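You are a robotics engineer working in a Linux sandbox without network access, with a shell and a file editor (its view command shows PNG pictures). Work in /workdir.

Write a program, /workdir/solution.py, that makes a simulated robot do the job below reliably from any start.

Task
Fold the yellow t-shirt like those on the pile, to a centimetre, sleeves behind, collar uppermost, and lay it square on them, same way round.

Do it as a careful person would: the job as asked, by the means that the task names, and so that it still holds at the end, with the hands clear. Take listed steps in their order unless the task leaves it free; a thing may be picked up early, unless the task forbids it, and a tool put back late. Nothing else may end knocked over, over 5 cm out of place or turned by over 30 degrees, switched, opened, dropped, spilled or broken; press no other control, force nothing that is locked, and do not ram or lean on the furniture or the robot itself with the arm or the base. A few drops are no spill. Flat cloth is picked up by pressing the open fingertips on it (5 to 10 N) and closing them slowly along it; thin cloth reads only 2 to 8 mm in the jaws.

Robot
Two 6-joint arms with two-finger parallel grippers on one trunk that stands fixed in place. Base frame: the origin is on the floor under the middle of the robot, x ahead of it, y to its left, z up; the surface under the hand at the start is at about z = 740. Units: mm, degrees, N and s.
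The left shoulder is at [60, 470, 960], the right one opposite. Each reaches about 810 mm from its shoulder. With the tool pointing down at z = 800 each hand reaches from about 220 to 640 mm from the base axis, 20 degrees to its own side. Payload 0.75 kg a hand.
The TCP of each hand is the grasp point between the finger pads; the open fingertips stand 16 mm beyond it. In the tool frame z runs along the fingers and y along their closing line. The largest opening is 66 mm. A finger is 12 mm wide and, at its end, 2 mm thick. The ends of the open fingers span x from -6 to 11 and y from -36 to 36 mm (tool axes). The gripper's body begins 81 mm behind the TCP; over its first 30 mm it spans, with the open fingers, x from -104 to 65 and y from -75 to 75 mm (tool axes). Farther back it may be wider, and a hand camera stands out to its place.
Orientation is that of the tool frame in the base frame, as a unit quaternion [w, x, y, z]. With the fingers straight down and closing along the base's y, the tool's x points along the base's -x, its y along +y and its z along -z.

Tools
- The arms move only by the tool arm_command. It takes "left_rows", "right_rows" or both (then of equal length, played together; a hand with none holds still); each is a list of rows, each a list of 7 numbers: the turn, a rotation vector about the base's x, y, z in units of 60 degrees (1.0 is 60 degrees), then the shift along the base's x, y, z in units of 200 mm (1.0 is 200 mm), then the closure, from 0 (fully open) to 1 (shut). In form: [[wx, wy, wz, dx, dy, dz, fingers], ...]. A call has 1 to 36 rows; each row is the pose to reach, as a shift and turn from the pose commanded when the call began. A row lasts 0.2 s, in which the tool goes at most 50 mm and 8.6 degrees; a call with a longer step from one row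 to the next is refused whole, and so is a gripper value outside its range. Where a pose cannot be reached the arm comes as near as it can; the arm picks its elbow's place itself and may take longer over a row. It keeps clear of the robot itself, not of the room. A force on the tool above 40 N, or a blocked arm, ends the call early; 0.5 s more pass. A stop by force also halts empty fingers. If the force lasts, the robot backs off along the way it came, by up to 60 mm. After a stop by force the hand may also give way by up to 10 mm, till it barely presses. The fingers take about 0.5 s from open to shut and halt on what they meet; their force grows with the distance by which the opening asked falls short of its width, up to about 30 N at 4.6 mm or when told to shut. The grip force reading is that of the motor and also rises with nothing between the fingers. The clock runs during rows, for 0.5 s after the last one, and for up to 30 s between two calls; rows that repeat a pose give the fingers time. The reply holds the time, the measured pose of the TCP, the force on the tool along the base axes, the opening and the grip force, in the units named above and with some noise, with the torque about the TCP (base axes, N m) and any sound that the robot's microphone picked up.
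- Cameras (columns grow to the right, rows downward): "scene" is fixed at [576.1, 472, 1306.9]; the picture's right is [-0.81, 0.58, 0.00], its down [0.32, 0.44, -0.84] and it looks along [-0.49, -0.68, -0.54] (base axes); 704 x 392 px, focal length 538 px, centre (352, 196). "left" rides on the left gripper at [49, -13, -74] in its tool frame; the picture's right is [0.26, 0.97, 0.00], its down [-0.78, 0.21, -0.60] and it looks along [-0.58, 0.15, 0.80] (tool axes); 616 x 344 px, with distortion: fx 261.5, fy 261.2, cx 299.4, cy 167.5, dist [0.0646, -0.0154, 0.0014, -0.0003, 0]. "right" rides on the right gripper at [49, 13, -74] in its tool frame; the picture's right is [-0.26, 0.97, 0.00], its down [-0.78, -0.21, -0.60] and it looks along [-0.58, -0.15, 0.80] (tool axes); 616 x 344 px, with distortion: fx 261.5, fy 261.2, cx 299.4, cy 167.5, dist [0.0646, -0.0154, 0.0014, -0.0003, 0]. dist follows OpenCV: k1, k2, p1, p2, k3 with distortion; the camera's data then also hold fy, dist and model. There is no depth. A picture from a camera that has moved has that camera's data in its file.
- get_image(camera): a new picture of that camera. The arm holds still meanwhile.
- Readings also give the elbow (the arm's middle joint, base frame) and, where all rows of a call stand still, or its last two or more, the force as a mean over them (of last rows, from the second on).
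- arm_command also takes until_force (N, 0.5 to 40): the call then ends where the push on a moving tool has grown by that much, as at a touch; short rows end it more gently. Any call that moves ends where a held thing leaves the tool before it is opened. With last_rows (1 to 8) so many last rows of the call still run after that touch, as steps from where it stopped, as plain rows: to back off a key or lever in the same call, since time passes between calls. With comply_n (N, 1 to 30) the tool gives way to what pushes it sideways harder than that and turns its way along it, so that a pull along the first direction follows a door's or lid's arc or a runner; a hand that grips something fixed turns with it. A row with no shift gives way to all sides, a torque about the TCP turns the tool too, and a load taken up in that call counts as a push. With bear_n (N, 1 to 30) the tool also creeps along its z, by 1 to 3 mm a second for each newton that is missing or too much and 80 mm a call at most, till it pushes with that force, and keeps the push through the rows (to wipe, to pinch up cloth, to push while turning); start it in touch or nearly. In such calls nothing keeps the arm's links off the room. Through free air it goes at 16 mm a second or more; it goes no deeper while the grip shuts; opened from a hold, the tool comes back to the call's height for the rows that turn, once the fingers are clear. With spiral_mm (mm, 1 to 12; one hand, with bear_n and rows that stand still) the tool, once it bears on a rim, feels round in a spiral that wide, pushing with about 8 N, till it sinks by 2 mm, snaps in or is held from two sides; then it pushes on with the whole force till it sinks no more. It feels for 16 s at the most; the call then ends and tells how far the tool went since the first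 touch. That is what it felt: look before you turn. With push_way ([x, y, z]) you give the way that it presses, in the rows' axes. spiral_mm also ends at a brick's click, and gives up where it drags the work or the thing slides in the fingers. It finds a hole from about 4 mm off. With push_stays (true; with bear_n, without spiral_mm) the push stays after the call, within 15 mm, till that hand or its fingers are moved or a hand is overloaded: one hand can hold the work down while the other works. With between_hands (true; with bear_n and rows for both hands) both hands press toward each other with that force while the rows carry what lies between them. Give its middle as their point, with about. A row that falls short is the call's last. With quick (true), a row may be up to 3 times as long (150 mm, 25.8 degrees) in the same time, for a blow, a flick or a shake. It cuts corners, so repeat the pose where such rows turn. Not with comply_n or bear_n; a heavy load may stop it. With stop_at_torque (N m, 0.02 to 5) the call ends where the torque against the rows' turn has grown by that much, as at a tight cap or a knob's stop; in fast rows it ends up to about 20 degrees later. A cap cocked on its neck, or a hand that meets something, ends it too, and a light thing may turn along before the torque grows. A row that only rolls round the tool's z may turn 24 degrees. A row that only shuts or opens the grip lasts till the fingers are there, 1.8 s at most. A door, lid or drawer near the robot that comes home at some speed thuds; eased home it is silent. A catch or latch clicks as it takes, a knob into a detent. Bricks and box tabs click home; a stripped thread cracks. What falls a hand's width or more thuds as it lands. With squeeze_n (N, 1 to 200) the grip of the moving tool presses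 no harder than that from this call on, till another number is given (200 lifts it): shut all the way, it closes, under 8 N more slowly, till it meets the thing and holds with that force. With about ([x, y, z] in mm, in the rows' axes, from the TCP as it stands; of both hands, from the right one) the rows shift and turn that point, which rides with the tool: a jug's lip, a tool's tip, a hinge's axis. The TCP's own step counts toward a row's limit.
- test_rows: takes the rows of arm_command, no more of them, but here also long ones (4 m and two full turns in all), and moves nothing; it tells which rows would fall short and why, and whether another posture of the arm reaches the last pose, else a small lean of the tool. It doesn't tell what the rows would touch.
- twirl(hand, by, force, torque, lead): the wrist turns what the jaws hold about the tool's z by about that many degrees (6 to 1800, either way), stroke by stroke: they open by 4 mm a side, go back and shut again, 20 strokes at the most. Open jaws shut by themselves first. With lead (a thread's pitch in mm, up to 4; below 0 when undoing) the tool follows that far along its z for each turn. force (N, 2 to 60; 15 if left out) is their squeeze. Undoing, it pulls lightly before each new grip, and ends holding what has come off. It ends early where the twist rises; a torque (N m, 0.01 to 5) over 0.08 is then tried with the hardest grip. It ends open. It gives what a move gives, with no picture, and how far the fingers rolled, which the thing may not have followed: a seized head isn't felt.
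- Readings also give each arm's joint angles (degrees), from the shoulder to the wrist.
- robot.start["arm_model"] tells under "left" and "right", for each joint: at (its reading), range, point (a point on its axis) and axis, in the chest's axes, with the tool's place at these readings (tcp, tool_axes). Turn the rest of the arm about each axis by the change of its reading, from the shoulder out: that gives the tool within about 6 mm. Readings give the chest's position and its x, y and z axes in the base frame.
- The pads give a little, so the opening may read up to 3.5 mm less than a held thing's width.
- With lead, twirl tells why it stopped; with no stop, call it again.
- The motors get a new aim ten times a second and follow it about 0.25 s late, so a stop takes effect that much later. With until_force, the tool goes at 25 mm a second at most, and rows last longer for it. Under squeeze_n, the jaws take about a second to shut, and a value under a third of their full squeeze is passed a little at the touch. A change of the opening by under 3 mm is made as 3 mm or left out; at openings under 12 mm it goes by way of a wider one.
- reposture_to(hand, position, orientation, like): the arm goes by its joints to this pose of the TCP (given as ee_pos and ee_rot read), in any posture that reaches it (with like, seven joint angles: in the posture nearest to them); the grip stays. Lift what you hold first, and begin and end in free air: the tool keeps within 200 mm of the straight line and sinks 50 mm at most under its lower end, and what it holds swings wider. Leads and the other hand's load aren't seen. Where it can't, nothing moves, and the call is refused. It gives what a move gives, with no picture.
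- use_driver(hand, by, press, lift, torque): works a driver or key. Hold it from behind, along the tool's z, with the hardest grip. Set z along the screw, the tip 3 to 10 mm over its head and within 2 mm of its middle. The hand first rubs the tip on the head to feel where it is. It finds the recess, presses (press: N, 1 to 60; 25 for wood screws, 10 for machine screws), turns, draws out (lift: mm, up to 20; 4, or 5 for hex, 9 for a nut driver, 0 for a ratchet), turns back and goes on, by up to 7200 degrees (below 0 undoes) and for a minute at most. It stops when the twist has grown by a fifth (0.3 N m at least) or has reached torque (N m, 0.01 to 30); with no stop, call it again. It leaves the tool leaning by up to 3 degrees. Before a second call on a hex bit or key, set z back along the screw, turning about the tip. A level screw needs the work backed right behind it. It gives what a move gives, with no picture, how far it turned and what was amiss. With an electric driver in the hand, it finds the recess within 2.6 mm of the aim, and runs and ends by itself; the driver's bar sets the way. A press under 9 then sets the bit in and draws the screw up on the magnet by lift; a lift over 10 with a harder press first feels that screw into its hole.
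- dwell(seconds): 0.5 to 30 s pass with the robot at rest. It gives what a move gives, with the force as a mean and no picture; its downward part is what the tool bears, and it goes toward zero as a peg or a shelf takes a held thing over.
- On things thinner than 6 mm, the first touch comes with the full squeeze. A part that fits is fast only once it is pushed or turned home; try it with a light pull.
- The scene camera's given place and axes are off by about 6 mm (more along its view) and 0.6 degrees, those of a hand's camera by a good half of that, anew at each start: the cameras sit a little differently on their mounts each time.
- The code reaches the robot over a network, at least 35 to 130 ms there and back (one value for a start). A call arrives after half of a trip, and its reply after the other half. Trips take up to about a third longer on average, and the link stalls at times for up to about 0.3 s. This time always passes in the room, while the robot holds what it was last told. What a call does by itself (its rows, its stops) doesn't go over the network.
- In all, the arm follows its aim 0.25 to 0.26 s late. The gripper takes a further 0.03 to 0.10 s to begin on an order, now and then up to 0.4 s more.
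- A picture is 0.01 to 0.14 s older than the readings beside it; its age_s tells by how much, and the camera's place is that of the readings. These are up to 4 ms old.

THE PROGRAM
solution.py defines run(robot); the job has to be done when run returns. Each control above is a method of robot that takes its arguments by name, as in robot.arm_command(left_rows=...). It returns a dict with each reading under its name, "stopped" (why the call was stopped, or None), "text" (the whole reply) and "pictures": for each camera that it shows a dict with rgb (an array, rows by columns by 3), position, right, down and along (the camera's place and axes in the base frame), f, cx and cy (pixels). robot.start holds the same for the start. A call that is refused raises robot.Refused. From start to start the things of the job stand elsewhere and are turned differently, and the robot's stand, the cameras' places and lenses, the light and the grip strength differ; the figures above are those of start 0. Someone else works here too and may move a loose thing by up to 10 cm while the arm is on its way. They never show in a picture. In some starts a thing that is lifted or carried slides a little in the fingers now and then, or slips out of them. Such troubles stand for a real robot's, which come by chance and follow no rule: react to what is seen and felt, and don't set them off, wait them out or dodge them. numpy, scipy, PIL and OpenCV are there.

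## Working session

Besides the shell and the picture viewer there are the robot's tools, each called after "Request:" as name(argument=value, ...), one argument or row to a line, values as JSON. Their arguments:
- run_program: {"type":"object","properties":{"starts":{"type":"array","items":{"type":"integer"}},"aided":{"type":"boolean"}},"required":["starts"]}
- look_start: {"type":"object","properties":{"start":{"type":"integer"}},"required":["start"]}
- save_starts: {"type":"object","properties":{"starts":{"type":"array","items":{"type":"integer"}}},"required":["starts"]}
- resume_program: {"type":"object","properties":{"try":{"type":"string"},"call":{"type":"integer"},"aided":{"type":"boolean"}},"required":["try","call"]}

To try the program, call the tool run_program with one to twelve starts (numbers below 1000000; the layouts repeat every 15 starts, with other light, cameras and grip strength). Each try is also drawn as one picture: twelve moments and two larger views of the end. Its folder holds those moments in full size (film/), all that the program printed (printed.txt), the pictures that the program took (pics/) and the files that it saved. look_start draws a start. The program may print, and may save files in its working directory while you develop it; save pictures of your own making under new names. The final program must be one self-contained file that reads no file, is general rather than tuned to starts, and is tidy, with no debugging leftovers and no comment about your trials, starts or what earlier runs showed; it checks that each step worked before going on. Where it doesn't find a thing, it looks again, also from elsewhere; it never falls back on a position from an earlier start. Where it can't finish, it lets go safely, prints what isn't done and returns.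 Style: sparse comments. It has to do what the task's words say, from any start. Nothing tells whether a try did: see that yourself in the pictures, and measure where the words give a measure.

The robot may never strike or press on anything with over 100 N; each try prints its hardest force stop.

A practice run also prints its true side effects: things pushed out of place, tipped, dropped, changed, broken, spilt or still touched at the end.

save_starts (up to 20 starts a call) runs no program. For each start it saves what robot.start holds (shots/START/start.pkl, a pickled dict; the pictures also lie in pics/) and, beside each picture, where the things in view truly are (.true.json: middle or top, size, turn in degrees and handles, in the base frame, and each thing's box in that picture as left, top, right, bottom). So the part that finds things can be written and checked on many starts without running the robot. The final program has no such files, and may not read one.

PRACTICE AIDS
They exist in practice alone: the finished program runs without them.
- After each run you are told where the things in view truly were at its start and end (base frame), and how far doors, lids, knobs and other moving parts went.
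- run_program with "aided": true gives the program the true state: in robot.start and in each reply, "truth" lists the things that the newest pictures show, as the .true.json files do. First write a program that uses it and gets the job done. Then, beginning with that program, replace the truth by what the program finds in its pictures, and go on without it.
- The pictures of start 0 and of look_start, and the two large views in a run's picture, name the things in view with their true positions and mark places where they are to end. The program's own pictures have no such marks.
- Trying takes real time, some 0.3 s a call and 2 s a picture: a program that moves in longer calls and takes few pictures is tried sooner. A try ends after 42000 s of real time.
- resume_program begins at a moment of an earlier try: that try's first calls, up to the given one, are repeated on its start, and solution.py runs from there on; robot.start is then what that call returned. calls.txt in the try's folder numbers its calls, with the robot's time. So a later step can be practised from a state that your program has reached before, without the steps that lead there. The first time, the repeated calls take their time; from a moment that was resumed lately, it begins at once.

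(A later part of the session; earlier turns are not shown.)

```bash
cd /workdir; ls; wc -l src/*; cat mk.sh; cat src/core.py
```

```text
dev
mk.sh
old
pics
runs
shots
solution.py
src
start0
tmp
  217 src/core.py
   49 src/dbg.py
  397 src/job.py
  104 src/prim.py
   95 src/push.py
  146 src/see.py
  134 src/shape.py
   17 src/var.py
 1159 total
cd /workdir/src
if [ "$1" = final ]; then cat core.py see.py shape.py prim.py push.py job.py | grep -v '#D$' > ../solution.py
else cat core.py see.py shape.py prim.py push.py job.py dbg.py var.py > ../solution.py; fi
import functools
import itertools
import re

import cv2
import numpy as np
from scipy import ndimage, optimize
from scipy.spatial.transform import Rotation

HANDS = ("left", "right")
SIDE = {"left": 1, "right": -1}
TABLE = 740.0
UP = np.array([0.0, 0.0, 1.0])
TIP = 16.0
JAW = 66.0


class Trouble(Exception):
    pass


def unit(v):
    v = np.asarray(v, float)
    return v / (np.linalg.norm(v, axis=-1, keepdims=True) + 1e-9)


def heading(deg):
    return np.array([np.cos(np.radians(deg)), np.sin(np.radians(deg))])


def bearing(v):
    return np.degrees(np.arctan2(v[1], v[0]))


def wrap(deg):
    return (deg + 180) % 360 - 180


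def at(xy, height):
    return np.array([xy[0], xy[1], TABLE + height])


def turn(rotvec_deg):
    return Rotation.from_rotvec(rotvec_deg, degrees=True).as_matrix()


def turn_between(a, b):
    return Rotation.from_matrix(b @ a.T).as_rotvec(degrees=True)


def tool(yaw, lean=0.0):
    """Fingers down, closing across the heading yaw, with their tips swung ahead by lean."""
    return turn([0, 0, yaw]) @ turn([0, -lean, 0]) @ np.diag([-1.0, 1.0, -1.0])


class Arm:
    """Reach and calibration of one arm. Poses are those of the point between the fingertips."""

    def __init__(self, hand, start):
        model = start["arm_model"][hand]
        points = np.array(model["point"]) + start["chest position"]
        self.side, self.shoulder = SIDE[hand], points[1]
        self.upper = np.linalg.norm(points[3] - points[1])
        self.fore = np.linalg.norm(points[5] - points[3])
        self.length = np.linalg.norm(np.array(model["tcp"]) - model["point"][5]) + TIP
        self.offsets = np.zeros(6)

    def chain(self, tip, R):
        """Joint axes, points on them, and the room left to the arm's limits (about mm)."""
        wrist = tip - self.length * R[:, 2]
        d = wrist - self.shoulder
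        span, out = np.linalg.norm(d), unit(d * [1, 1, 0])
        a, b = self.upper, self.fore
        bend = np.arccos(np.clip((a * a + span * span - b * b) / (2 * a * span), -1, 1))
        drop = np.arctan2(d @ out, d[2]) - bend
        elbow = self.shoulder + a * (np.sin(drop) * out + np.cos(drop) * UP)
        across, forearm = np.cross(UP, out), unit(wrist - elbow)
        hinge = unit(np.cross(forearm, R[:, 2]))
        pitch = np.degrees(np.arccos(np.clip(forearm @ R[:, 2], -1, 1)))
        roll = np.degrees(np.arccos(np.clip(hinge @ R[:, 1], -1, 1)))
        trunk = np.interp(tip[2] - TABLE, (45, 75, 120, 200), (240 + 90 * R[0, 2], 212, 205, 120))
        room = min(a + b - 6 - span, 3 * (80 - np.degrees(drop)), 3 * (123 - pitch), 3 * (pitch - 12),
                   3 * (165 - roll), d @ out - 90, tip[0] - trunk)
        axes = np.array([UP, across, across, forearm, hinge, R[:, 2]])
        return axes, np.array([self.shoulder, self.shoulder, elbow, wrist, wrist, wrist]), room

    def room(self, tip, R):
        return self.chain(tip, R)[2]

    def error(self, tip, R):
        """Turn (degrees) and shift from the read pose to the true one."""
        axes, points, _ = self.chain(tip, R)
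        return self.offsets @ axes, np.radians(self.offsets) @ np.cross(axes, tip - points)

    def reachable(self, tip, R, need=8.0):
        """R, leaned from or to the shoulder as far as it takes to reach tip."""
        axis = np.cross(unit((tip - self.shoulder) * [1, 1, 0]), UP)
        tried = []
        for deg in sorted(range(-30, 62, 2), key=abs):
            Q = turn(axis * deg) @ R
            tried.append((self.room(tip, Q), Q))
            if tried[-1][0] >= need:
                break
        return max(tried, key=lambda t: t[0])[1]


class Rig:
    """Moves both hands along paths given as true fingertip poses."""

    def __init__(self, robot):
        self.robot = robot
        self.reply = robot.start
        self.arms = {h: Arm(h, robot.start) for h in HANDS}
        self.told = {h: self.read(h) for h in HANDS}
        self.goal = {h: self.pose(h) for h in HANDS}
        self.trim = {h: np.zeros(3) for h in HANDS}
        self.closure = {h: float(np.clip(1 - self.opening(h) / JAW, 0, 1)) for h in HANDS}
        self.errors = np.zeros(len(View.SPREAD))

    def adopt(self, errors):
        self.errors = errors
        for h in HANDS:
            self.arms[h].offsets = errors[View.ERRORS[h]][:6]
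            self.goal[h] = self.pose(h)

    def read(self, hand):
        R = Rotation.from_quat(np.roll(self.reply[hand + "_ee_rot"], -1)).as_matrix()
        return np.array(self.reply[hand + "_ee_pos"]) + TIP * R[:, 2], R

    def pose(self, hand):
        tip, R = self.read(hand)
        spin, shift = self.arms[hand].error(tip, R)
        return tip + shift, turn(spin) @ R

    def tip(self, hand):
        return self.pose(hand)[0]

    def opening(self, hand):
        return self.reply[hand + "_opening"]

    def holds(self, hand):
        return self.closure[hand] > 0.9 and self.opening(hand) > 0.8

    def force(self, hand):
        return np.array(self.reply[hand + "_contact_force"])

    def aim(self, hand, tip, R):
        R = self.arms[hand].reachable(tip, R)
        spin, shift = self.arms[hand].error(tip, R)
        return tip - shift + self.trim[hand], turn(-spin) @ R

    def follow(self, paths, speed=45.0):
        """paths: hand -> waypoints (tip, R, closure), passed together; None keeps a value."""
        aims, closure = [], dict(self.closure)
        for i in range(max(map(len, paths.values()))):
            legs = {}
            for h, path in paths.items():
                begin = (*self.goal[h], closure[h])
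                given = (*path[min(i, len(path) - 1)], None, None)
                end = [old if new is None else new for old, new in zip(begin, given)]
                legs[h] = begin, end, turn_between(begin[1], end[1])
                self.goal[h], closure[h] = (np.array(end[0], float), end[1]), end[2]
            steps = max(max(np.linalg.norm(e[0] - b[0]) / speed, np.linalg.norm(w) / 8) for b, e, w in legs.values())
            for u in np.linspace(0, 1, max(1, int(np.ceil(steps - 1e-6))) + 1)[1:]:
                aims.append({h: (*self.aim(h, b[0] + u * (e[0] - b[0]), turn(u * w) @ b[1]), b[2] + u * (e[2] - b[2]))
                             for h, (b, e, w) in legs.items()})
        while aims:
            rows, reached = self._rows(aims)
            done = self._send(rows)
            if self.reply["stopped"]:
                self.goal.update({h: self.pose(h) for h in paths})
                self.forget_error()
                raise Trouble(re.split(r"[;(]", self.reply["stopped"].split(": ", 1)[-1])[0].strip())
            aims = aims[max(1, reached[done - 1]):]

    def _rows(self, aims):
        """The next call's rows, in steps short enough, and how many aims each row has reached."""
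        rows, reached = [{h: (*self.told[h], self.closure[h]) for h in aims[0]}], []
        for count, aim in enumerate(aims):
            last = rows[-1]
            spins = {h: turn_between(last[h][1], aim[h][1]) for h in aim}
            parts = int(np.ceil(max(max((np.linalg.norm(aim[h][0] - last[h][0]) + 2.5) / 49.5,
                                        np.linalg.norm(spins[h]) / 8.5) for h in aim)))
            for u in np.linspace(0, 1, parts + 1)[1:]:
                rows.append({h: (tip + u * (aim[h][0] - tip), turn(u * spins[h]) @ R, c + u * (aim[h][2] - c))
                             for h, (tip, R, c) in last.items()})
                reached.append(count + (u == 1))
        return rows[1:37], reached

    def _send(self, rows):
        """Plays the rows and tells how many of them were done."""
        call = {}
        for h in rows[0]:
            tip0, R0 = self.told[h]
            call[h + "_rows"] = [[*map(float, turn_between(R0, R) / 60),
                                  *map(float, (tip - tip0 - TIP * (R - R0)[:, 2]) / 200),
                                  float(np.clip(closure, 0, 1))] for tip, R, closure in (row[h] for row in rows)]
        self.reply = self.robot.arm_command(**call)
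        cut = re.search(r"(?:stopped in|out of reach).*?row (\d+)", self.reply["text"])
        done = int(np.clip(int(cut.group(1)), 1, len(rows))) if cut else len(rows)
        for h, (tip, R, closure) in rows[done - 1].items():
            self.told[h] = self.read(h) if cut or self.reply["stopped"] else (tip, R)
            self.closure[h] = closure
        return done

    def take_up_error(self, hands, gain=0.8):
        """Lets the next aims make up for how far the hands rest beside their goals."""
        for h in hands:
            self.trim[h] = np.clip(self.trim[h] + gain * (self.goal[h][0] - self.tip(h)) * [1, 1, 0], -20, 20)

    def forget_error(self):
        self.trim = {h: np.zeros(3) for h in HANDS}

    def view(self, camera):
        picture = self.robot.get_image(camera=camera)["pictures"][camera]
        mount = (self.arms[camera], self.read(camera)) if camera in HANDS else ()
        return View(camera, picture, *mount).correct(self.errors)
```

```bash
cd /workdir; cat src/job.py
```

```text
COLLAR_X = 262.0
PILE_TOP = 61.0


class Job:
    def __init__(self, robot):
        self.rig = Rig(robot)
        self.arms = self.rig.arms
        self.home = self.pile = self.shirt = None
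        self.stacked = False
        self.deeper = 0.0

    def retry(self, step, tries=3):
        """Does a step; if it goes wrong, lets go, looks again and repeats it with a deeper pinch."""
        for count in range(tries):
            self.deeper = 4.0 * count
            try:
                return step()
            except Trouble as why:
                print(f"{step.__name__}: {why}")
                self.release()
                if count == tries - 1:
                    raise Trouble(f"{step.__name__} failed") from why
                self.look_at_shirt()

    def release(self):
        """Sets down what the hands hold and lifts them clear."""
        rig, paths = self.rig, {}
        for h in HANDS:
            xy, height = rig.tip(h)[:2], rig.tip(h)[2] - TABLE
            floor = 25 + PILE_TOP * (self.pile is not None and np.abs(self.pile.local(xy)).max() < 150)
            low = min(height, floor) if rig.holds(h) else height
            paths[h] = [(at(xy, low),), (None, None, 0.5), (None,), (at(xy, max(low, 160)),)]
        try:
            rig.follow(paths)
        except Trouble:
            rig.follow({h: [(rig.tip(h) + 60 * UP, None, 0.5)] for h in HANDS})

    # Looking

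    def overview(self):
        """Views of the whole table, from new places until they show both the shirt and the pile."""
        views = []
        for x, y, lean in ((275, 330, -20), (400, 200, -20), (400, 480, -10)):
            views += look(self.rig, {h: (at((x, SIDE[h] * y), 340), tool(0, lean), 0) for h in HANDS})
            views.append(self.rig.view("scene"))
            try:
                return views, find_shirt(views, 10).middle, find_pile(views).middle
            except Trouble as why:
                print(why)
        raise Trouble("the shirt or the pile can't be found")

    def get_bearings(self):
        rig, left, right = self.rig, self.arms["left"], self.arms["right"]
        views, heap, pile = self.overview()
        heap, pile = at(heap, 20), at(pile, 60)
        for swing in (0, 30):
            views += look(rig, {"left": (at((480, 330), 280), tool(swing - 100, -15), 0),
                                "right": peer(right, pile, 90 - swing, 25, 300)})
            views += look(rig, {"left": peer(left, heap, -10 - swing, 5, 250),
                                "right": peer(right, pile, swing, 0, 260)})
            views += look(rig, {h: peer(self.arms[h], heap, SIDE[h] * (swing - 90), 35, 280) for h in HANDS})
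            errors, agreed = calibrate(views, rig.errors)
            note("cal", agreed)  #D
            if agreed > 60:
                break
        else:
            raise Trouble("the cameras can't be set against the table")
        rig.adopt(errors)
        self.shirt, top = find_shirt(views[-4:], 10), find_pile(views)
        angle = -cv2.minAreaRect(np.float32(top.rim[:, ::-1]))[2]
        self.home = self.pile = min((top.fit(FOLDED, Frame(top.middle, angle + a)) for a in range(0, 360, 90)),
                                    key=lambda fit: fit[1])[0]
        note("home", self.home.origin, self.home.angle)  #D
        blocked = ~(carve(views, 0, "tinted") < 0.3) & (self.shirt.field < -30) & (top.field < -36)
        self.free = -depth_map(ndimage.binary_opening(blocked, iterations=7))
        lane = np.stack(np.meshgrid(np.arange(380, 680, 20), np.arange(-170, 171, 20)), -1)
        y = max(sorted(range(-60, 61, 5), key=abs), key=lambda y: min(MAP.sample(self.free, lane + [0, y]).min(), 35))
        self.frame = self.place = Frame((COLLAR_X, y), 0)
        note("place", y)  #D

    def look_at_shirt(self, middle=190.0, end=100.0, height=4.0):
        try:
            self.shirt = survey(self.rig, self.frame, middle, end, height)
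            if self.shirt.in_view > 0.85:
                SPY.show()  #D
                return
            centre = self.shirt.middle
        except Trouble:
            centre = self.overview()[1]
        note("look again", centre)  #D
        self.shirt = survey(self.rig, Frame(centre, 0), 0, -60, height)

    def look_at_pile(self, guess):
        """Finds the pile near guess by its top shirt."""
        arm, views = self.arms["right"], []
        for swing, distance in ((0, 320), (60, 380), (-50, 400)):
            yaw = bearing(guess.origin - arm.shoulder[:2]) + swing
            views += look(self.rig, {"right": peer(arm, at(guess.origin, 60), yaw, 12, distance)})
            try:
                top = find_shirt(views, 68) if self.stacked else find_pile(views)
            except Trouble:
                continue
            guess, gap = top.fit(FOLDED, Frame(top.middle, guess.angle))
            note("pile seen", guess.origin.round(), round(guess.angle), round(gap, 1), round(top.in_view, 2)); SPY.pile()  #D
            if top.in_view > 0.75 and gap < (12 if self.stacked else 4):
                self.pile = guess
                return top
        raise Trouble("the pile can't be made out")

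    def body(self):
        """The frame at the middle of the hem, if the shirt's body lies open and face down."""
        shirt, E = self.shirt, Frame(self.shirt.middle, self.frame.angle)
        E, gap = shirt.fit(BODY, Frame(E((np.median(shirt.edge(E, [-60, 0, 60], (1, 0))), 0)), E.angle))
        note("hem", E.origin.round(), round(E.angle, 1), round(gap, 1), shirt.print_area())  #D
        if gap > 8 or shirt.edge(E, 0, (-1, 0)) < 190 or shirt.print_area() > 1000:
            raise Trouble("the shirt's body doesn't lie open and face down")
        return E

    # The pile

    def shift_pile(self, miss):
        """Slides the pile until miss(place, angle) is small."""
        free = self.free if self.stacked else np.minimum(self.free, -self.shirt.field)
        for _ in range(7):
            if miss(complex(*self.pile.origin), self.pile.angle) < 8:
                break
            plan = plan_push(self.arms, self.pile, miss, lambda xy: MAP.sample(free, xy))
            note("push", plan)  #D
            if plan is None:
                break
            try:
                push(self.rig, *plan[:4])
            except Trouble as why:
                print(f"push: {why}")
                self.release()
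            self.look_at_pile(Frame(pairs(plan[4]), plan[5]))
        return miss(complex(*self.pile.origin), self.pile.angle)

    def intrusion(self, place, angle):
        """How far the pile reaches into the room that the spread shirt needs."""
        reach = HALF[1] * abs(np.cos(np.radians(angle))) + HALF[0] * abs(np.sin(np.radians(angle)))
        return np.maximum(np.imag(place) + reach + 250 - self.place.origin[1], 0)

    def clear_room(self):
        def miss(place, angle):
            return self.intrusion(place, angle) + 0.4 * np.maximum(np.real(place) - max(self.home.origin[0], 440) - 15, 0)
        self.shift_pile(miss)

    def fetch_pile(self):
        """Slides the pile to where both hands can draw the folded shirt onto it."""
        G, length, _ = self.packet()
        corner, centre = complex(*G((-length / 2, -66))), complex(*G.origin)
        shoulder = complex(*self.arms["left"].shoulder[:2])

        def miss(place, angle):
            gap = np.real((corner - place) / spin(angle)) - HALF[0]
            aside = np.imag((centre - place) / spin(angle))
            ends = [place + spin(angle) * p for p in (-100 + 66j, -100 - 66j, 75 + 66j)]
            faults = (2 * (58 - gap), gap - 110, abs(aside) - 85, 3 * (abs(angle - G.angle - 12) - 22),
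                      3 * (230 - np.minimum(np.real(ends[0]), np.real(ends[1]))),
                      2 * (np.maximum(abs(ends[0] - shoulder), abs(ends[2] - shoulder)) - 700))
            return sum(np.maximum(fault, 0) for fault in faults)
        left = self.shift_pile(miss)
        note("TRANSFER", left)  #D
        if left > 60:
            raise Trouble("the pile can't be brought into reach of both hands")

    def return_pile(self):
        def miss(place, angle):
            return np.maximum(np.hypot(abs(place - complex(*self.home.origin)), 1.3 * (angle - self.home.angle)) - 16, 0)
        if self.home and self.shift_pile(miss) > 24:
            raise Trouble("the pile isn't back in its place")

    # Laying the shirt flat

    def spread(self):
        """Lifts the shirt by both cuffs and lays it out toward the robot."""
        rig, centre = self.rig, at(self.shirt.middle, 20)
        views = look(rig, {h: peer(self.arms[h], centre, -90 * SIDE[h], 28, 340) for h in HANDS})
        self.shirt = find_shirt(views + look(rig, {"left": peer(self.arms["left"], centre, -10, 5, 330)}), 10)
        grips = {h: Grip(self.arms[h], spot, along - V["cturn"][h == "right"], V["cgap"][h == "right"], 10, 0, centred=True)
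                 for h, (spot, along) in cuffs(self.shirt).items()}
        note("cuffs", [(g.spot.round(), round(g.angle)) for g in grips.values()])  #D
        pinch(rig, grips, 4)
        y = self.place.origin[1] + self.intrusion(complex(*self.pile.origin), self.pile.angle)
        middle = np.mean([g.spot for g in grips.values()], axis=0)
        half = max(120, np.linalg.norm(grips["left"].spot - middle))
        shake = [(520, 185, 350 + dz) for dz in (-45, 0, -45, 0, -45, 0)] * (V["shake"] or self.deeper > 0)
        way = [(520, 180, 350), *shake, (610, 188, 322), (610, 188, 322), (580, 188, 268), (350, 190, 60), (295, 190, 20)]
        rig.follow({h: [(at(middle + [0, s * half], 150), tool(-90 * s, 25)),
                        *((at((x, y + s * w), z),) for x, w, z in way), (None, None, 0.6),
                        (at((295, y + s * 205), 24), None, 0.4), (at((295, y + s * 215), 110),)]
                    for h, s in SIDE.items()})
        self.frame = self.place
        self.look_at_shirt()
        self.body()

    def draw(self, beyond=0.0):
        """Draws the shirt by the corners of its hem to its place for folding."""
        E, grips, ends = self.body(), {}, {}
        for h, s in SIDE.items():
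            w = self.shirt.edge(E, -24, (0, s)) - 20 - self.deeper
            grips[h] = Grip(self.arms[h], E((-24, s * w)), E.angle - 100 * s, 38 + self.deeper, 10)
        half = np.linalg.norm(grips["left"].spot - grips["right"].spot) / 2
        for h, s in SIDE.items():
            end = self.place((LENGTH + beyond - 24, s * (half + V["dwide"])))
            ends[h] = end, 80 * s, upright(self.arms[h], at(end, 10), -100 * s, 10)
        pinch(self.rig, grips)
        self.rig.follow({h: [(at(end, 20), R)] for h, (end, _, R) in ends.items()}, 25)
        let_go(self.rig, ends, 12, 0.3)
        self.look_at_shirt(230, 150)
        self.body()

    def draw_out(self):
        self.draw(V["pull"] + 10)

    def turn_sleeves(self):
        """Turns the sleeves, which have come down flopped onto the back, over toward the robot."""
        E, grips, ends = self.body(), {}, {}
        crease = -self.shirt.edge(E, [-60, 0, 60], (-1, 0)).mean()
        if crease < -340:
            return
        for h, s in SIDE.items():
            w = 160 + self.deeper
            u = self.shirt.edge(E, s * w, (1, 0))
            if u > crease + 110:
                w += 10
                u = self.shirt.edge(E, s * w, (1, 0))
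            u -= 21 + self.deeper / 2
            grips[h] = Grip(self.arms[h], E((u, s * w)), E.angle + 180 + 15 * s, 36, 10)
            ends[h] = E((2 * crease - u - 25 - V["pull"], s * (w + 6))), E.angle + 180, grips[h].R
        pinch(self.rig, grips)
        self.rig.follow({h: arc(g, ends[h][0], 45, 22, g.R) for h, g in grips.items()}, 35)
        let_go(self.rig, ends, 12, 0.3)
        self.look_at_shirt()

    def comb(self):
        """One hand holds the hem down while the other strokes the shoulders over toward the robot."""
        rig, E = self.rig, self.body()
        hold, start, back = E((-35, max(0, 8 - E.origin[1]))), E((-200, 0)), -E.axes[0]
        end = E((max(-400, 255 - E.origin[0]), 0))
        R = self.arms["left"].reachable(at(hold, 0), tool(E.angle - 70, 28), 14)
        travel(rig, {"left": (at(hold, 110), R, 1), "right": (at(start - [0, 180], 200), tool(E.angle, -5), 0)})
        rig.follow({"left": [(at(hold, z),) for z in (40, 10, -3, -3)]})
        rig.follow({"right": [(at(start - 20 * back, 100),), (at(start - 20 * back, 30),), (at(start + 20 * back, 30),)]}, 30)
        rig.take_up_error(["right"])
        rig.trim["right"][2] = np.clip(TABLE + 30 - rig.tip("right")[2], -10, 10)
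        rig.follow({"right": [(at(start - 10 * back, 30),), (at(start, 5),), (at(end, 5),), (at(end + 8 * back, 50),),
                              (at(end, 130),)]}, 22)
        rig.forget_error()
        rig.follow({"left": [(at(hold, 40),), (at(hold + [0, 40], 150),)], "right": [(None,), (at(end - [0, 100], 200),)]})
        self.look_at_shirt()
        self.check_flat()

    def check_flat(self):
        E = self.body()
        F, gap = self.shirt.fit(FLAT, Frame(E((-LENGTH, 0)), E.angle))
        note("flat", F.origin.round(), round(F.angle, 1), round(gap, 1))  #D
        if gap > 8:
            raise Trouble("the shirt doesn't lie flat")
        self.frame = F

    def lay_flat(self):
        self.retry(self.spread)
        self.clear_room()
        self.retry(self.draw_out)
        self.retry(self.turn_sleeves)
        self.retry(self.comb, 2)
        if np.abs(self.place.local(self.frame.origin)).max() > 24 or abs(self.frame.angle) > 5 or V["redraw"]:
            self.retry(self.draw)
            self.check_flat()

    # Folding

    def half_widths(self, rows):
        return {h: self.shirt.edge(self.frame, rows, (0, s)) for h, s in SIDE.items()}

    def fold_in(self, spots, height):
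        """Pinches the sides at spots (u, w, slant) and lays one after the other over to (u, w)."""
        rig, F = self.rig, self.frame
        grips = {h: Grip(self.arms[h], F((u, SIDE[h] * w)), F.angle - SIDE[h] * (90 + slant), 38 + self.deeper)
                 for h, (u, w, slant, _, _) in spots.items()}
        pinch(rig, grips)
        for h, (_, w, slant, u_end, w_end) in spots.items():
            end = F((u_end, SIDE[h] * w_end))
            R = upright(self.arms[h], at(end, 20), F.angle - SIDE[h] * (90 - slant))
            rig.follow({h: arc(grips[h], end, max(0.38 * (w - w_end) - 20, V["minrise"]), height + 4, R)}, 35)
            let_go(rig, {h: (end, F.angle - 90 * SIDE[h], R)}, height, V["brush"])
            rig.follow({h: [(at(end, 150),), (at(F((u_end, SIDE[h] * 280)), 230),)]})
            height += 4
        self.look_at_shirt(height=6)
        note("widths", *self.half_widths([45, 100, 160, 220, 290, 345]).values())  #D

    def fold_sleeves(self):
        spots = {}
        for h, edge in self.half_widths(118).items():
            w = edge - 22 - self.deeper
            if edge > 125:
                spots[h] = 118, w, 20, 118 + V["du"], 2 * V["fold"] - w
        note("sleeves", spots)  #D
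        if spots:
            self.fold_in(spots, 18)
        if max(self.half_widths(118).values()) > 125:
            raise Trouble("a sleeve still sticks out")

    def fold_hem(self):
        for h in HANDS:
            edge = self.half_widths(345)[h]
            if edge > V["narrow"]:
                u = min(self.shirt.edge(self.frame, SIDE[h] * 70, (1, 0)), LENGTH) - V["hemu"]
                w = edge - 19 - self.deeper
                self.fold_in({h: (u, w, 0, u + 7, min(2 * V["hemw"] - w, w - V["roll"]))}, 14)
        if max(edges.max() for edges in self.half_widths(np.arange(50, 350, 20)).values()) > 118:
            raise Trouble("the sides aren't folded in")

    def fold_half(self):
        """Lays the shoulders over onto the hem."""
        F, shirt, grips, ends = self.frame, self.shirt, {}, {}
        for h, s in SIDE.items():
            deep = 22 + self.deeper
            u = 24 - shirt.edge(F, s * (shirt.edge(F, 60, (0, s)) - deep), (-1, 0))
            w = shirt.edge(F, u, (0, s)) - deep
            grips[h] = Grip(self.arms[h], F((u, s * w)), F.angle - 45 * s, deep + 22, 10, 3)
            end = F((V["T"] - u, s * (w + V["hwide"])))
            ends[h] = end, F.angle + 45 * s, upright(self.arms[h], at(end, 25), F.angle + 45 * s)
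            note("half", u, w)  #D
        pinch(self.rig, grips)
        self.rig.follow({h: arc(g, ends[h][0], V["hrise"], 32, ends[h][2]) for h, g in grips.items()}, 35)
        let_go(self.rig, ends, 22, V["hbrush"])
        self.look_at_shirt(300, 270, 14)
        _, length, width = self.packet()
        if abs(length - 2 * HALF[0]) > 40 or abs(width - 2 * HALF[1]) > 40:
            raise Trouble(f"the folded shirt measures {length:.0f} by {width:.0f} mm")

    def packet(self, angle=None):
        """The folded shirt's middle and heading, its length and its width."""
        shirt = self.shirt
        G = Frame(shirt.middle, self.frame.angle if angle is None else angle)
        left, right = (shirt.edge(G, [-60, -30, 0, 25, 50], (0, s)) for s in (1, -1))
        near, far = shirt.edge(G, [-45, 0, 45], (-1, 0)), shirt.edge(G, [-45, 0, 45], (1, 0))
        length, width = near.mean() + far.max(), left.mean() + right.mean()
        note("packet", G.origin.round(), "L %.0f W %.0f" % (length, width), near, far, left, right)  #D
        return Frame(G(((far.max() - near.mean()) / 2, (left.mean() - right.mean()) / 2)), G.angle), length, width

    def stack(self):
        """Draws the folded shirt by the corners of its fold onto the pile."""
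        rig, (G, length, _) = self.rig, self.packet()
        pile, deep, grips, ends, paths = self.pile, V["deep"] + self.deeper, {}, {}, {}
        for h, s in SIDE.items():
            u, w = deep - self.shirt.edge(G, s * V["w"], (-1, 0)), s * V["w"]
            grips[h] = Grip(self.arms[h], G((u, w)), G.angle, deep + 18, 12, 3)
            u, R = u + V["bias"], tool(pile.angle - 90 * s, 14)
            ends[h] = pile((u, w)), pile.angle + 180, R
            paths[h] = [(at(grips[h].spot, 60),), (at(grips[h].spot - 10 * G.axes[0], V["high"]),),
                        (at(pile((85, w)), V["high"]), R), (at(pile((u + 45, w)), PILE_TOP + 47),),
                        (at(pile((u + 6, w)), PILE_TOP + 24),)]
        pinch(rig, grips)
        rig.follow(paths, 28)
        let_go(rig, ends, PILE_TOP + 16, V["tbrush"])
        self.stacked = True
        self.check_stack()

    def check_stack(self):
        pile = self.pile
        views = look(self.rig, {h: peer(self.arms[h], at(pile.origin, 70), pile.angle - 90 * SIDE[h], 28, 330) for h in HANDS})
        views += look(self.rig, {"right": peer(self.arms["right"], at(pile.origin, 70), pile.angle, 8, 330)})
        self.shirt = find_shirt(views, PILE_TOP + 12)
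        G, length, width = self.packet(pile.angle)
        note("STACK", pile.local(G.origin).round(), round(length), round(width), pile.origin.round(), round(pile.angle, 1)); SPY.show(); SPY.pile()  #D
        print(f"stacked {length:.0f} by {width:.0f} mm, {np.linalg.norm(G.origin - pile.origin):.0f} mm off the pile's middle")

    def do(self):
        self.get_bearings()
        self.clear_room()
        self.retry(self.lay_flat, 2)
        self.retry(self.fold_sleeves)
        self.retry(self.fold_hem)
        self.retry(self.fold_half, 2)
        self.fetch_pile()
        self.look_at_shirt(300, 270, 14)
        self.retry(self.stack)


def run(robot):
    robot = spy_on(robot)  #D
    job = Job(robot)
    SPY.rig = job.rig  #D
    for step in (job.do, job.release, job.return_pile, lambda: travel(job.rig, {})):
        try:
            step()
        except (Trouble, robot.Refused) as why:
            print(f"Not done: {why}")
        except Exception: import traceback; print(traceback.format_exc()[-600:])  #D
    SPY.save()  #D
```

```bash
cd /workdir; cat src/prim.py src/push.py src/dbg.py src/var.py
```

```text
def upright(arm, tip, across, lean=0.0, room=12.0):
    """A reachable tool pose whose fingertips are level and close along the heading across."""
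    out = bearing(tip - arm.shoulder)
    yaw = out + wrap(2 * (across + 90 - out)) / 2
    for deg in sorted(np.arange(-24, 48, 2.0), key=lambda deg: max(deg - lean, 3 * (lean - deg))):
        if arm.room(tip, tool(yaw, deg)) >= room:
            return tool(yaw, deg)
    return arm.reachable(tip, tool(yaw, 30 * np.cos(np.radians(yaw - out))), room)


def travel(rig, goals):
    """Goes through free air, rolling each wrist the way round that its limits allow. An idle hand keeps aside."""
    def roll(arm, tip, R):
        return wrap(bearing(R[:, 1]) - 90 - bearing(tip - arm.shoulder))

    paths = {}
    for h in HANDS:
        tip, R, *closure = goals.get(h, (at((330, SIDE[h] * 380), 300), tool(-SIDE[h] * 20)))
        arm, (tip0, R0) = rig.arms[h], rig.goal[h]
        middle = (tip + tip0) / 2
        middle[2] = max(tip[2], tip0[2])
        Q = turn(turn_between(R0, R) / 2) @ R0
        if abs(roll(arm, tip, R) - roll(arm, tip0, R0)) > 130:
            Q = tool(bearing(middle - arm.shoulder) + (roll(arm, tip, R) + roll(arm, tip0, R0)) / 2)
        paths[h] = [(middle, Q, *closure), (tip, R)]
    rig.follow(paths)


class Grip:
    """A pinch of cloth. The inner finger stands at spot while the outer one sweeps inward to it, or both meet there."""

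    def __init__(self, arm, spot, inward, gap=38.0, lean=0.0, dip=1.0, centred=False):
        self.arm, self.spot, self.angle, self.gap = arm, np.array(spot, float), inward, gap
        self.sweep = heading(inward) * (0 if centred else 0.5)
        self.R = turn(-dip * np.append(heading(inward + 90), 0)) @ upright(arm, at(spot, 0), inward, lean)

    def tip(self, opening, height):
        """Where the hand is when its lower fingertip is at that height."""
        lowest = abs(self.R[2, 1]) * opening / 2 + 6 * abs(self.R[2, 0])
        return at(self.spot - self.sweep * opening, height + lowest)


def pinch(rig, grips, rows=3):
    """Presses the open fingertips on the cloth, closes them along it and lifts it a little."""
    travel(rig, {h: (g.tip(g.gap, 130), g.R, 1 - g.gap / JAW) for h, g in grips.items()})
    rig.follow({h: [(g.tip(g.gap, 45),)] for h, g in grips.items()}, 30)
    rig.take_up_error(grips)
    sag = {h: np.clip(rig.goal[h][0][2] - rig.tip(h)[2], -8, 8) for h in grips}
    rig.follow({h: [(g.tip(g.gap, z + sag[h] / 2),) for z in (18, 4, -5, -5)] for h, g in grips.items()})
    paths = {}
    for h, g in grips.items():
        low = sag[h] / 2 - 5 + np.clip((rig.force(h)[2] - 9) / 2.5, -3, 8)
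        paths[h] = [(g.tip(opening, low), turn([0, 0, 0.6 * (-1) ** i]) @ g.R, 1 - opening / JAW)
                    for i, opening in enumerate(np.linspace(g.gap, 0, rows + 1)[1:])]
        paths[h] += [(g.tip(0, z), g.R) for z in (low + 1, low + 3, low + 11, 28)]
    rig.follow(paths)
    rig.forget_error()
    for h in grips:
        if not rig.holds(h):
            raise Trouble(f"the {h} hand caught no cloth")


def arc(grip, end, rise, land, R, count=8):
    """Waypoints of half an ellipse over the table."""
    spin = turn_between(grip.R, R)
    return [(at(grip.spot + (end - grip.spot) * (1 - np.cos(a)) / 2, 28 + (land - 28) * a / np.pi + rise * np.sin(a)),
             turn(a / np.pi * spin) @ grip.R) for a in np.linspace(0, np.pi, count + 2)[1:-1]]


def let_go(rig, ends, height, brush):
    """Opens the jaws at their ends (place, heading, tool pose) and strokes the pinched cloth down along the heading."""
    steps = ((0, 0, 1), (6, 0, 0.8), (13, 0, 0.6), (13 + 10 * brush, 1, 0.6), (13 + 24 * brush, 6, 0.6),
             (13 + 28 * brush, 45, 0.6), (13 + 28 * brush, 90, 0.6))
    rig.take_up_error(ends)
    rig.follow({h: [(at(end + ahead * heading(way), height + up), R, closure) for ahead, up, closure in steps]
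                for h, (end, way, R) in ends.items()})
    rig.forget_error()


def peer(arm, target, yaw, tilt=10.0, distance=350.0):
    """The open hand's pose that shows target between its fingers, from at least tilt off the vertical."""
    poses = []
    for deg in np.arange(tilt, tilt + 21, 4):
        R = tool(yaw, deg - 29) @ turn([0, 0, 15 * arm.side])
        poses.append((target - distance * unit(R @ [-49, 13 * arm.side, 90]), R, 0))
    return max(poses, key=lambda pose: min(arm.room(*pose[:2]), 8))


def look(rig, poses):
    travel(rig, poses)
    return [rig.view(h) for h in poses]


def survey(rig, F, middle=190.0, end=100.0, height=4.0):
    """The shirt as seen from both sides and from above its near end."""
    arms = rig.arms
    views = look(rig, {h: peer(arms[h], at(F((middle, SIDE[h] * 40)), 0), F.angle - 90 * SIDE[h], 24, 370)
                       for h in HANDS})
    near, far = HANDS if F((end, 0))[1] > -40 else HANDS[::-1]
    views += look(rig, {near: peer(arms[near], at(F((end, 0)), 0), F.angle, 8, 340),
                        far: peer(arms[far], at(F((end + 30, SIDE[far] * 170)), 0), F.angle - 60 * SIDE[far], 28, 380)})
    return find_shirt(views, height)


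HALF = np.array([99.5, 90.0])
GYRATION = 72.0
PUSH_LEAN = 21.0


def spin(deg):
    return np.exp(1j * np.radians(deg))


def pairs(z):
    return np.stack([np.real(z), np.imag(z)], -1)


@functools.cache
def strokes():
    """Straight strokes of a fingertip against the pile, in the pile's axes, with the shift and turn they give."""
    side, offset, slant, length = np.array(list(itertools.product(
        range(0, 360, 90), range(-66, 67, 22), range(-40, 41, 10), (20, 32, 48, 70, 95, 125))), float).T
    touch = spin(side) * (1j * offset - np.where(side % 180, HALF[1], HALF[0]))
    stroke = spin(side + slant) * length
    shift, angle, sticks = 0j, 0.0, True
    for _ in range(8):
        lever = touch * spin(angle)
        twist = np.imag(lever.conj() * stroke / 8) / (GYRATION ** 2 + abs(lever) ** 2)
        step = stroke / 8 - 1j * twist * lever
        sticks &= abs(np.angle(step / spin(side + angle), deg=True)) < 26
        shift, angle = shift + step, angle + np.degrees(twist)
    return [a[sticks] for a in (touch, stroke, side + angle / 2, shift, angle)]


def push_tilt(arm, tip, facing):
    """The tilt along the pushed side that brings tip into reach; nan where none will do."""
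    wrist = (tip - complex(*arm.shoulder[:2])) / spin(facing) - arm.length * np.sin(np.radians(PUSH_LEAN))
    lack = np.maximum(abs(wrist.imag) - np.sqrt(np.maximum(575 ** 2 - wrist.real ** 2, 0)), 0) / arm.length
    possible = (lack < 0.5) & (abs(wrist.real) < 575) & (abs(wrist) > 200) & (abs(np.angle(wrist, deg=True)) < 150)
    return np.where(possible, np.degrees(np.arcsin(np.minimum(lack, 1))) * np.sign(wrist.imag), np.nan)


def plan_push(arms, pile, miss, clearance):
    """The first of a few strokes that bring miss(place, angle) to zero: hand, start, end, facing,
    and the pile's place and angle after it."""
    touch, stroke, facing, shift, angle = strokes()
    rim = np.array([a * HALF[0] + 1j * b * HALF[1] for a in (-1, -0.5, 0, 0.5, 1) for b in (-1, -0.5, 0, 0.5, 1)
                    if 1 in (abs(a), abs(b))])
    place, turned, cost, first = np.array([complex(*pile.origin)]), np.array([pile.angle]), np.zeros(1), None
    least = min(8, clearance(pairs(place + rim * spin(turned))).min() - 2)
    best = (miss(place, turned)[0] * 12, None)
    for depth in range(4):
        place, turned, cost = place[:, None], turned[:, None], cost[:, None]
        start, way, face = place + touch * spin(turned), stroke * spin(turned), turned + facing
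        back = start - 25 * spin(face)
        tilts = np.array([np.maximum(*(abs(push_tilt(arms[h], p, face)) for p in (back, start + way))) for h in HANDS])
        tilts = np.where(np.isnan(tilts), 1e4, tilts)
        cost = cost + 60 + 0.2 * abs(stroke) + 0.6 * abs(angle) + tilts.min(0)
        cost[(clearance(pairs(back)) < 22) | (clearance(pairs(start + way)) < 22) | (back.real < 275)] = 1e4
        before = place, turned
        place, turned = place + shift * spin(turned), turned + angle
        score = cost + 1.5 * miss(place, turned)
        i, j = np.unravel_index(np.argsort(score, None)[:4000], score.shape)
        free = cost[i, j] < 1e4
        for u in (0.5, 1):
            outline = (before[0][i, 0] + u * shift[j] * spin(before[1][i, 0]))[:, None]
            free &= clearance(pairs(outline + rim * spin(before[1][i, 0] + u * angle[j])[:, None])).min(1) > least
        i, j = i[free], j[free]
        if not len(i):
            break
        if first is None:
            first = np.array([(HANDS[tilts[:, 0, k].argmin()], start[0, k], start[0, k] + way[0, k], face[0, k],
                               place[0, k], turned[0, k]) for k in j], object)
        else:
            first = first[i]
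        place, turned, cost = place[i, j], turned[i, j], cost[i, j]
        total = cost + 12 * miss(place, turned)
        if total.min() < best[0]:
            best = total.min(), first[total.argmin()]
        keep = np.sort(np.unique(np.round([place.real / 16, place.imag / 16, turned / 6]), axis=1, return_index=True)[1])[:80]
        place, turned, cost, first = place[keep], turned[keep], cost[keep], first[keep]
    return best[1]


def push(rig, hand, start, end, facing):
    """Strokes the lowest shirt of the pile with the shut fingers."""
    arm, normal = rig.arms[hand], heading(facing)
    tilt = max((float(push_tilt(arm, p, facing)) for p in (start - 25 * spin(facing), end)), key=abs)
    R = turn(np.append(normal, 0) * tilt) @ tool(facing, PUSH_LEAN)
    start, end = pairs(start), pairs(end) + 2 * normal
    travel(rig, {hand: (at(start - 26 * normal, 130), R, 1)})
    rig.follow({hand: [(at(start - 24 * normal, 30),)]})
    rig.take_up_error([hand])
    rig.trim[hand][2] = np.clip(30 + TABLE - rig.tip(hand)[2], -10, 15)
    rig.follow({hand: [(at(start - 22 * normal, 13),), (at(start - 4 * normal, 13),), (at(end, 13),), (None,)]}, 16)
    rig.follow({hand: [(at(end - 24 * normal, 16),), (at(end - 32 * normal, 140),)]})
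    rig.forget_error()


import time, pickle, os

def note(*a):
    with open("notes.txt", "a") as f: print(*a, file=f)

class Spy:
    """Development wrapper: logs every call."""
    def __init__(s, robot):
        s.r = robot; s.start = robot.start; s.Refused = robot.Refused
        s.log = [dict(robot.start, tag="start")]; s.n = 0; s.rig = None; s.t0 = time.time()
    def __getattr__(s, name):
        def call(**kw):
            t = time.time(); rep = getattr(s.r, name)(**kw); s.n += 1
            d = dict(rep, tag=name, args=kw, n=s.n)
            d["pictures"] = {k: dict(p, rgb=cv2.imencode(".jpg", p["rgb"], [1, 96])[1]) for k, p in rep["pictures"].items()}
            s.log.append(d)
            if name == "arm_command":
                hs = [h for h in HANDS if h + "_rows" in kw]; line = ""
                for h in hs:
                    R = Rotation.from_quat(np.roll(rep[h + "_ee_rot"], -1)).as_matrix()
                    tip = np.array(rep[h + "_ee_pos"]) + TIP * R[:, 2]
                    line += " | %s %s F%s o%.1f" % (h[0], np.round(tip).astype(int), np.round(rep[h + "_contact_force"]).astype(int), rep[h + "_opening"])
                note("[%d] t=%.1f r=%.0f rows=%d%s" % (s.n, rep["t"], time.time() - t, len(kw[hs[0] + "_rows"]), line))
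                if rep["stopped"]: note("   STOPPED " + rep["stopped"])
                for l in rep["text"].split("\n"):
                    if l and not (l.startswith(("left_", "right_", "chest", "t:")) or "joints allow" in l or "stops so far" in l or l == rep["stopped"]): note("   !! " + l)
            return rep
        return call
    def show(s):
        for d in s.log[::-1][:4]:
            for t in d.get("truth") or []:
                if "yellow" in t["name"]:
                    return note("   truth " + str({k: (np.array(v).astype(int).tolist() if k != "lies_open" else v) for k, v in t.items() if k in ("own_corners", "neck", "top_z", "lies_open", "corners")}))
    def pile(s):
        T = sorted([t for t in s.log[-1].get("truth") or [] if "folded" in t["name"]], key=lambda t: -t["centre"][2])
        if T: note("   pile", [(*map(int, t["centre"][:2]), int(wrap(t["yaw"] + 90))) for t in T])
    def save(s):
        pickle.dump(s.log, open("log.pkl", "wb")); pickle.dump(s.rig.errors, open("cal.pkl", "wb"))

def which():
    return int(re.search(r"start(\d+)", os.getcwd()).group(1))

def spy_on(robot):
    global SPY
    SPY = Spy(robot)
    V.update(VARIANTS.get(which(), {})); note(VARIANTS.get(which(), {}))
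    return SPY

V = dict(cgap=(42, 46), cturn=(0, 0), shake=0, dwide=4, pull=10, redraw=0, minrise=33, brush=0.6, du=0, fold=84, narrow=112, hemu=35, hemw=80, roll=30,
         T=414, hwide=0, hrise=90, hbrush=0.8, deep=24, w=66, bias=8, high=120, tbrush=0.3)
VARIANTS = {
    75: {},
    76: dict(du=-10, narrow=94),
    77: dict(du=6, fold=82, hbrush=0.4),
    78: dict(du=-18, fold=86, narrow=94, redraw=1),
    79: dict(shake=1, du=-8, fold=81, high=105),
    81: dict(hemu=60, hemw=76, w=74),
    82: dict(cgap=(40, 62), cturn=(0, 25), du=-18, fold=82, hwide=-6),
    84: dict(redraw=1, du=0, hemu=25, tbrush=0.8),
    85: dict(du=-10, narrow=94, roll=18, deep=19),
    87: dict(pull=0, du=0, fold=80, hemw=76, hrise=120),
    88: dict(pull=20, du=-5, brush=1.0, hbrush=1.2, high=140),
    99: dict(shake=1, du=6, brush=0.2, hrise=70),
}
```

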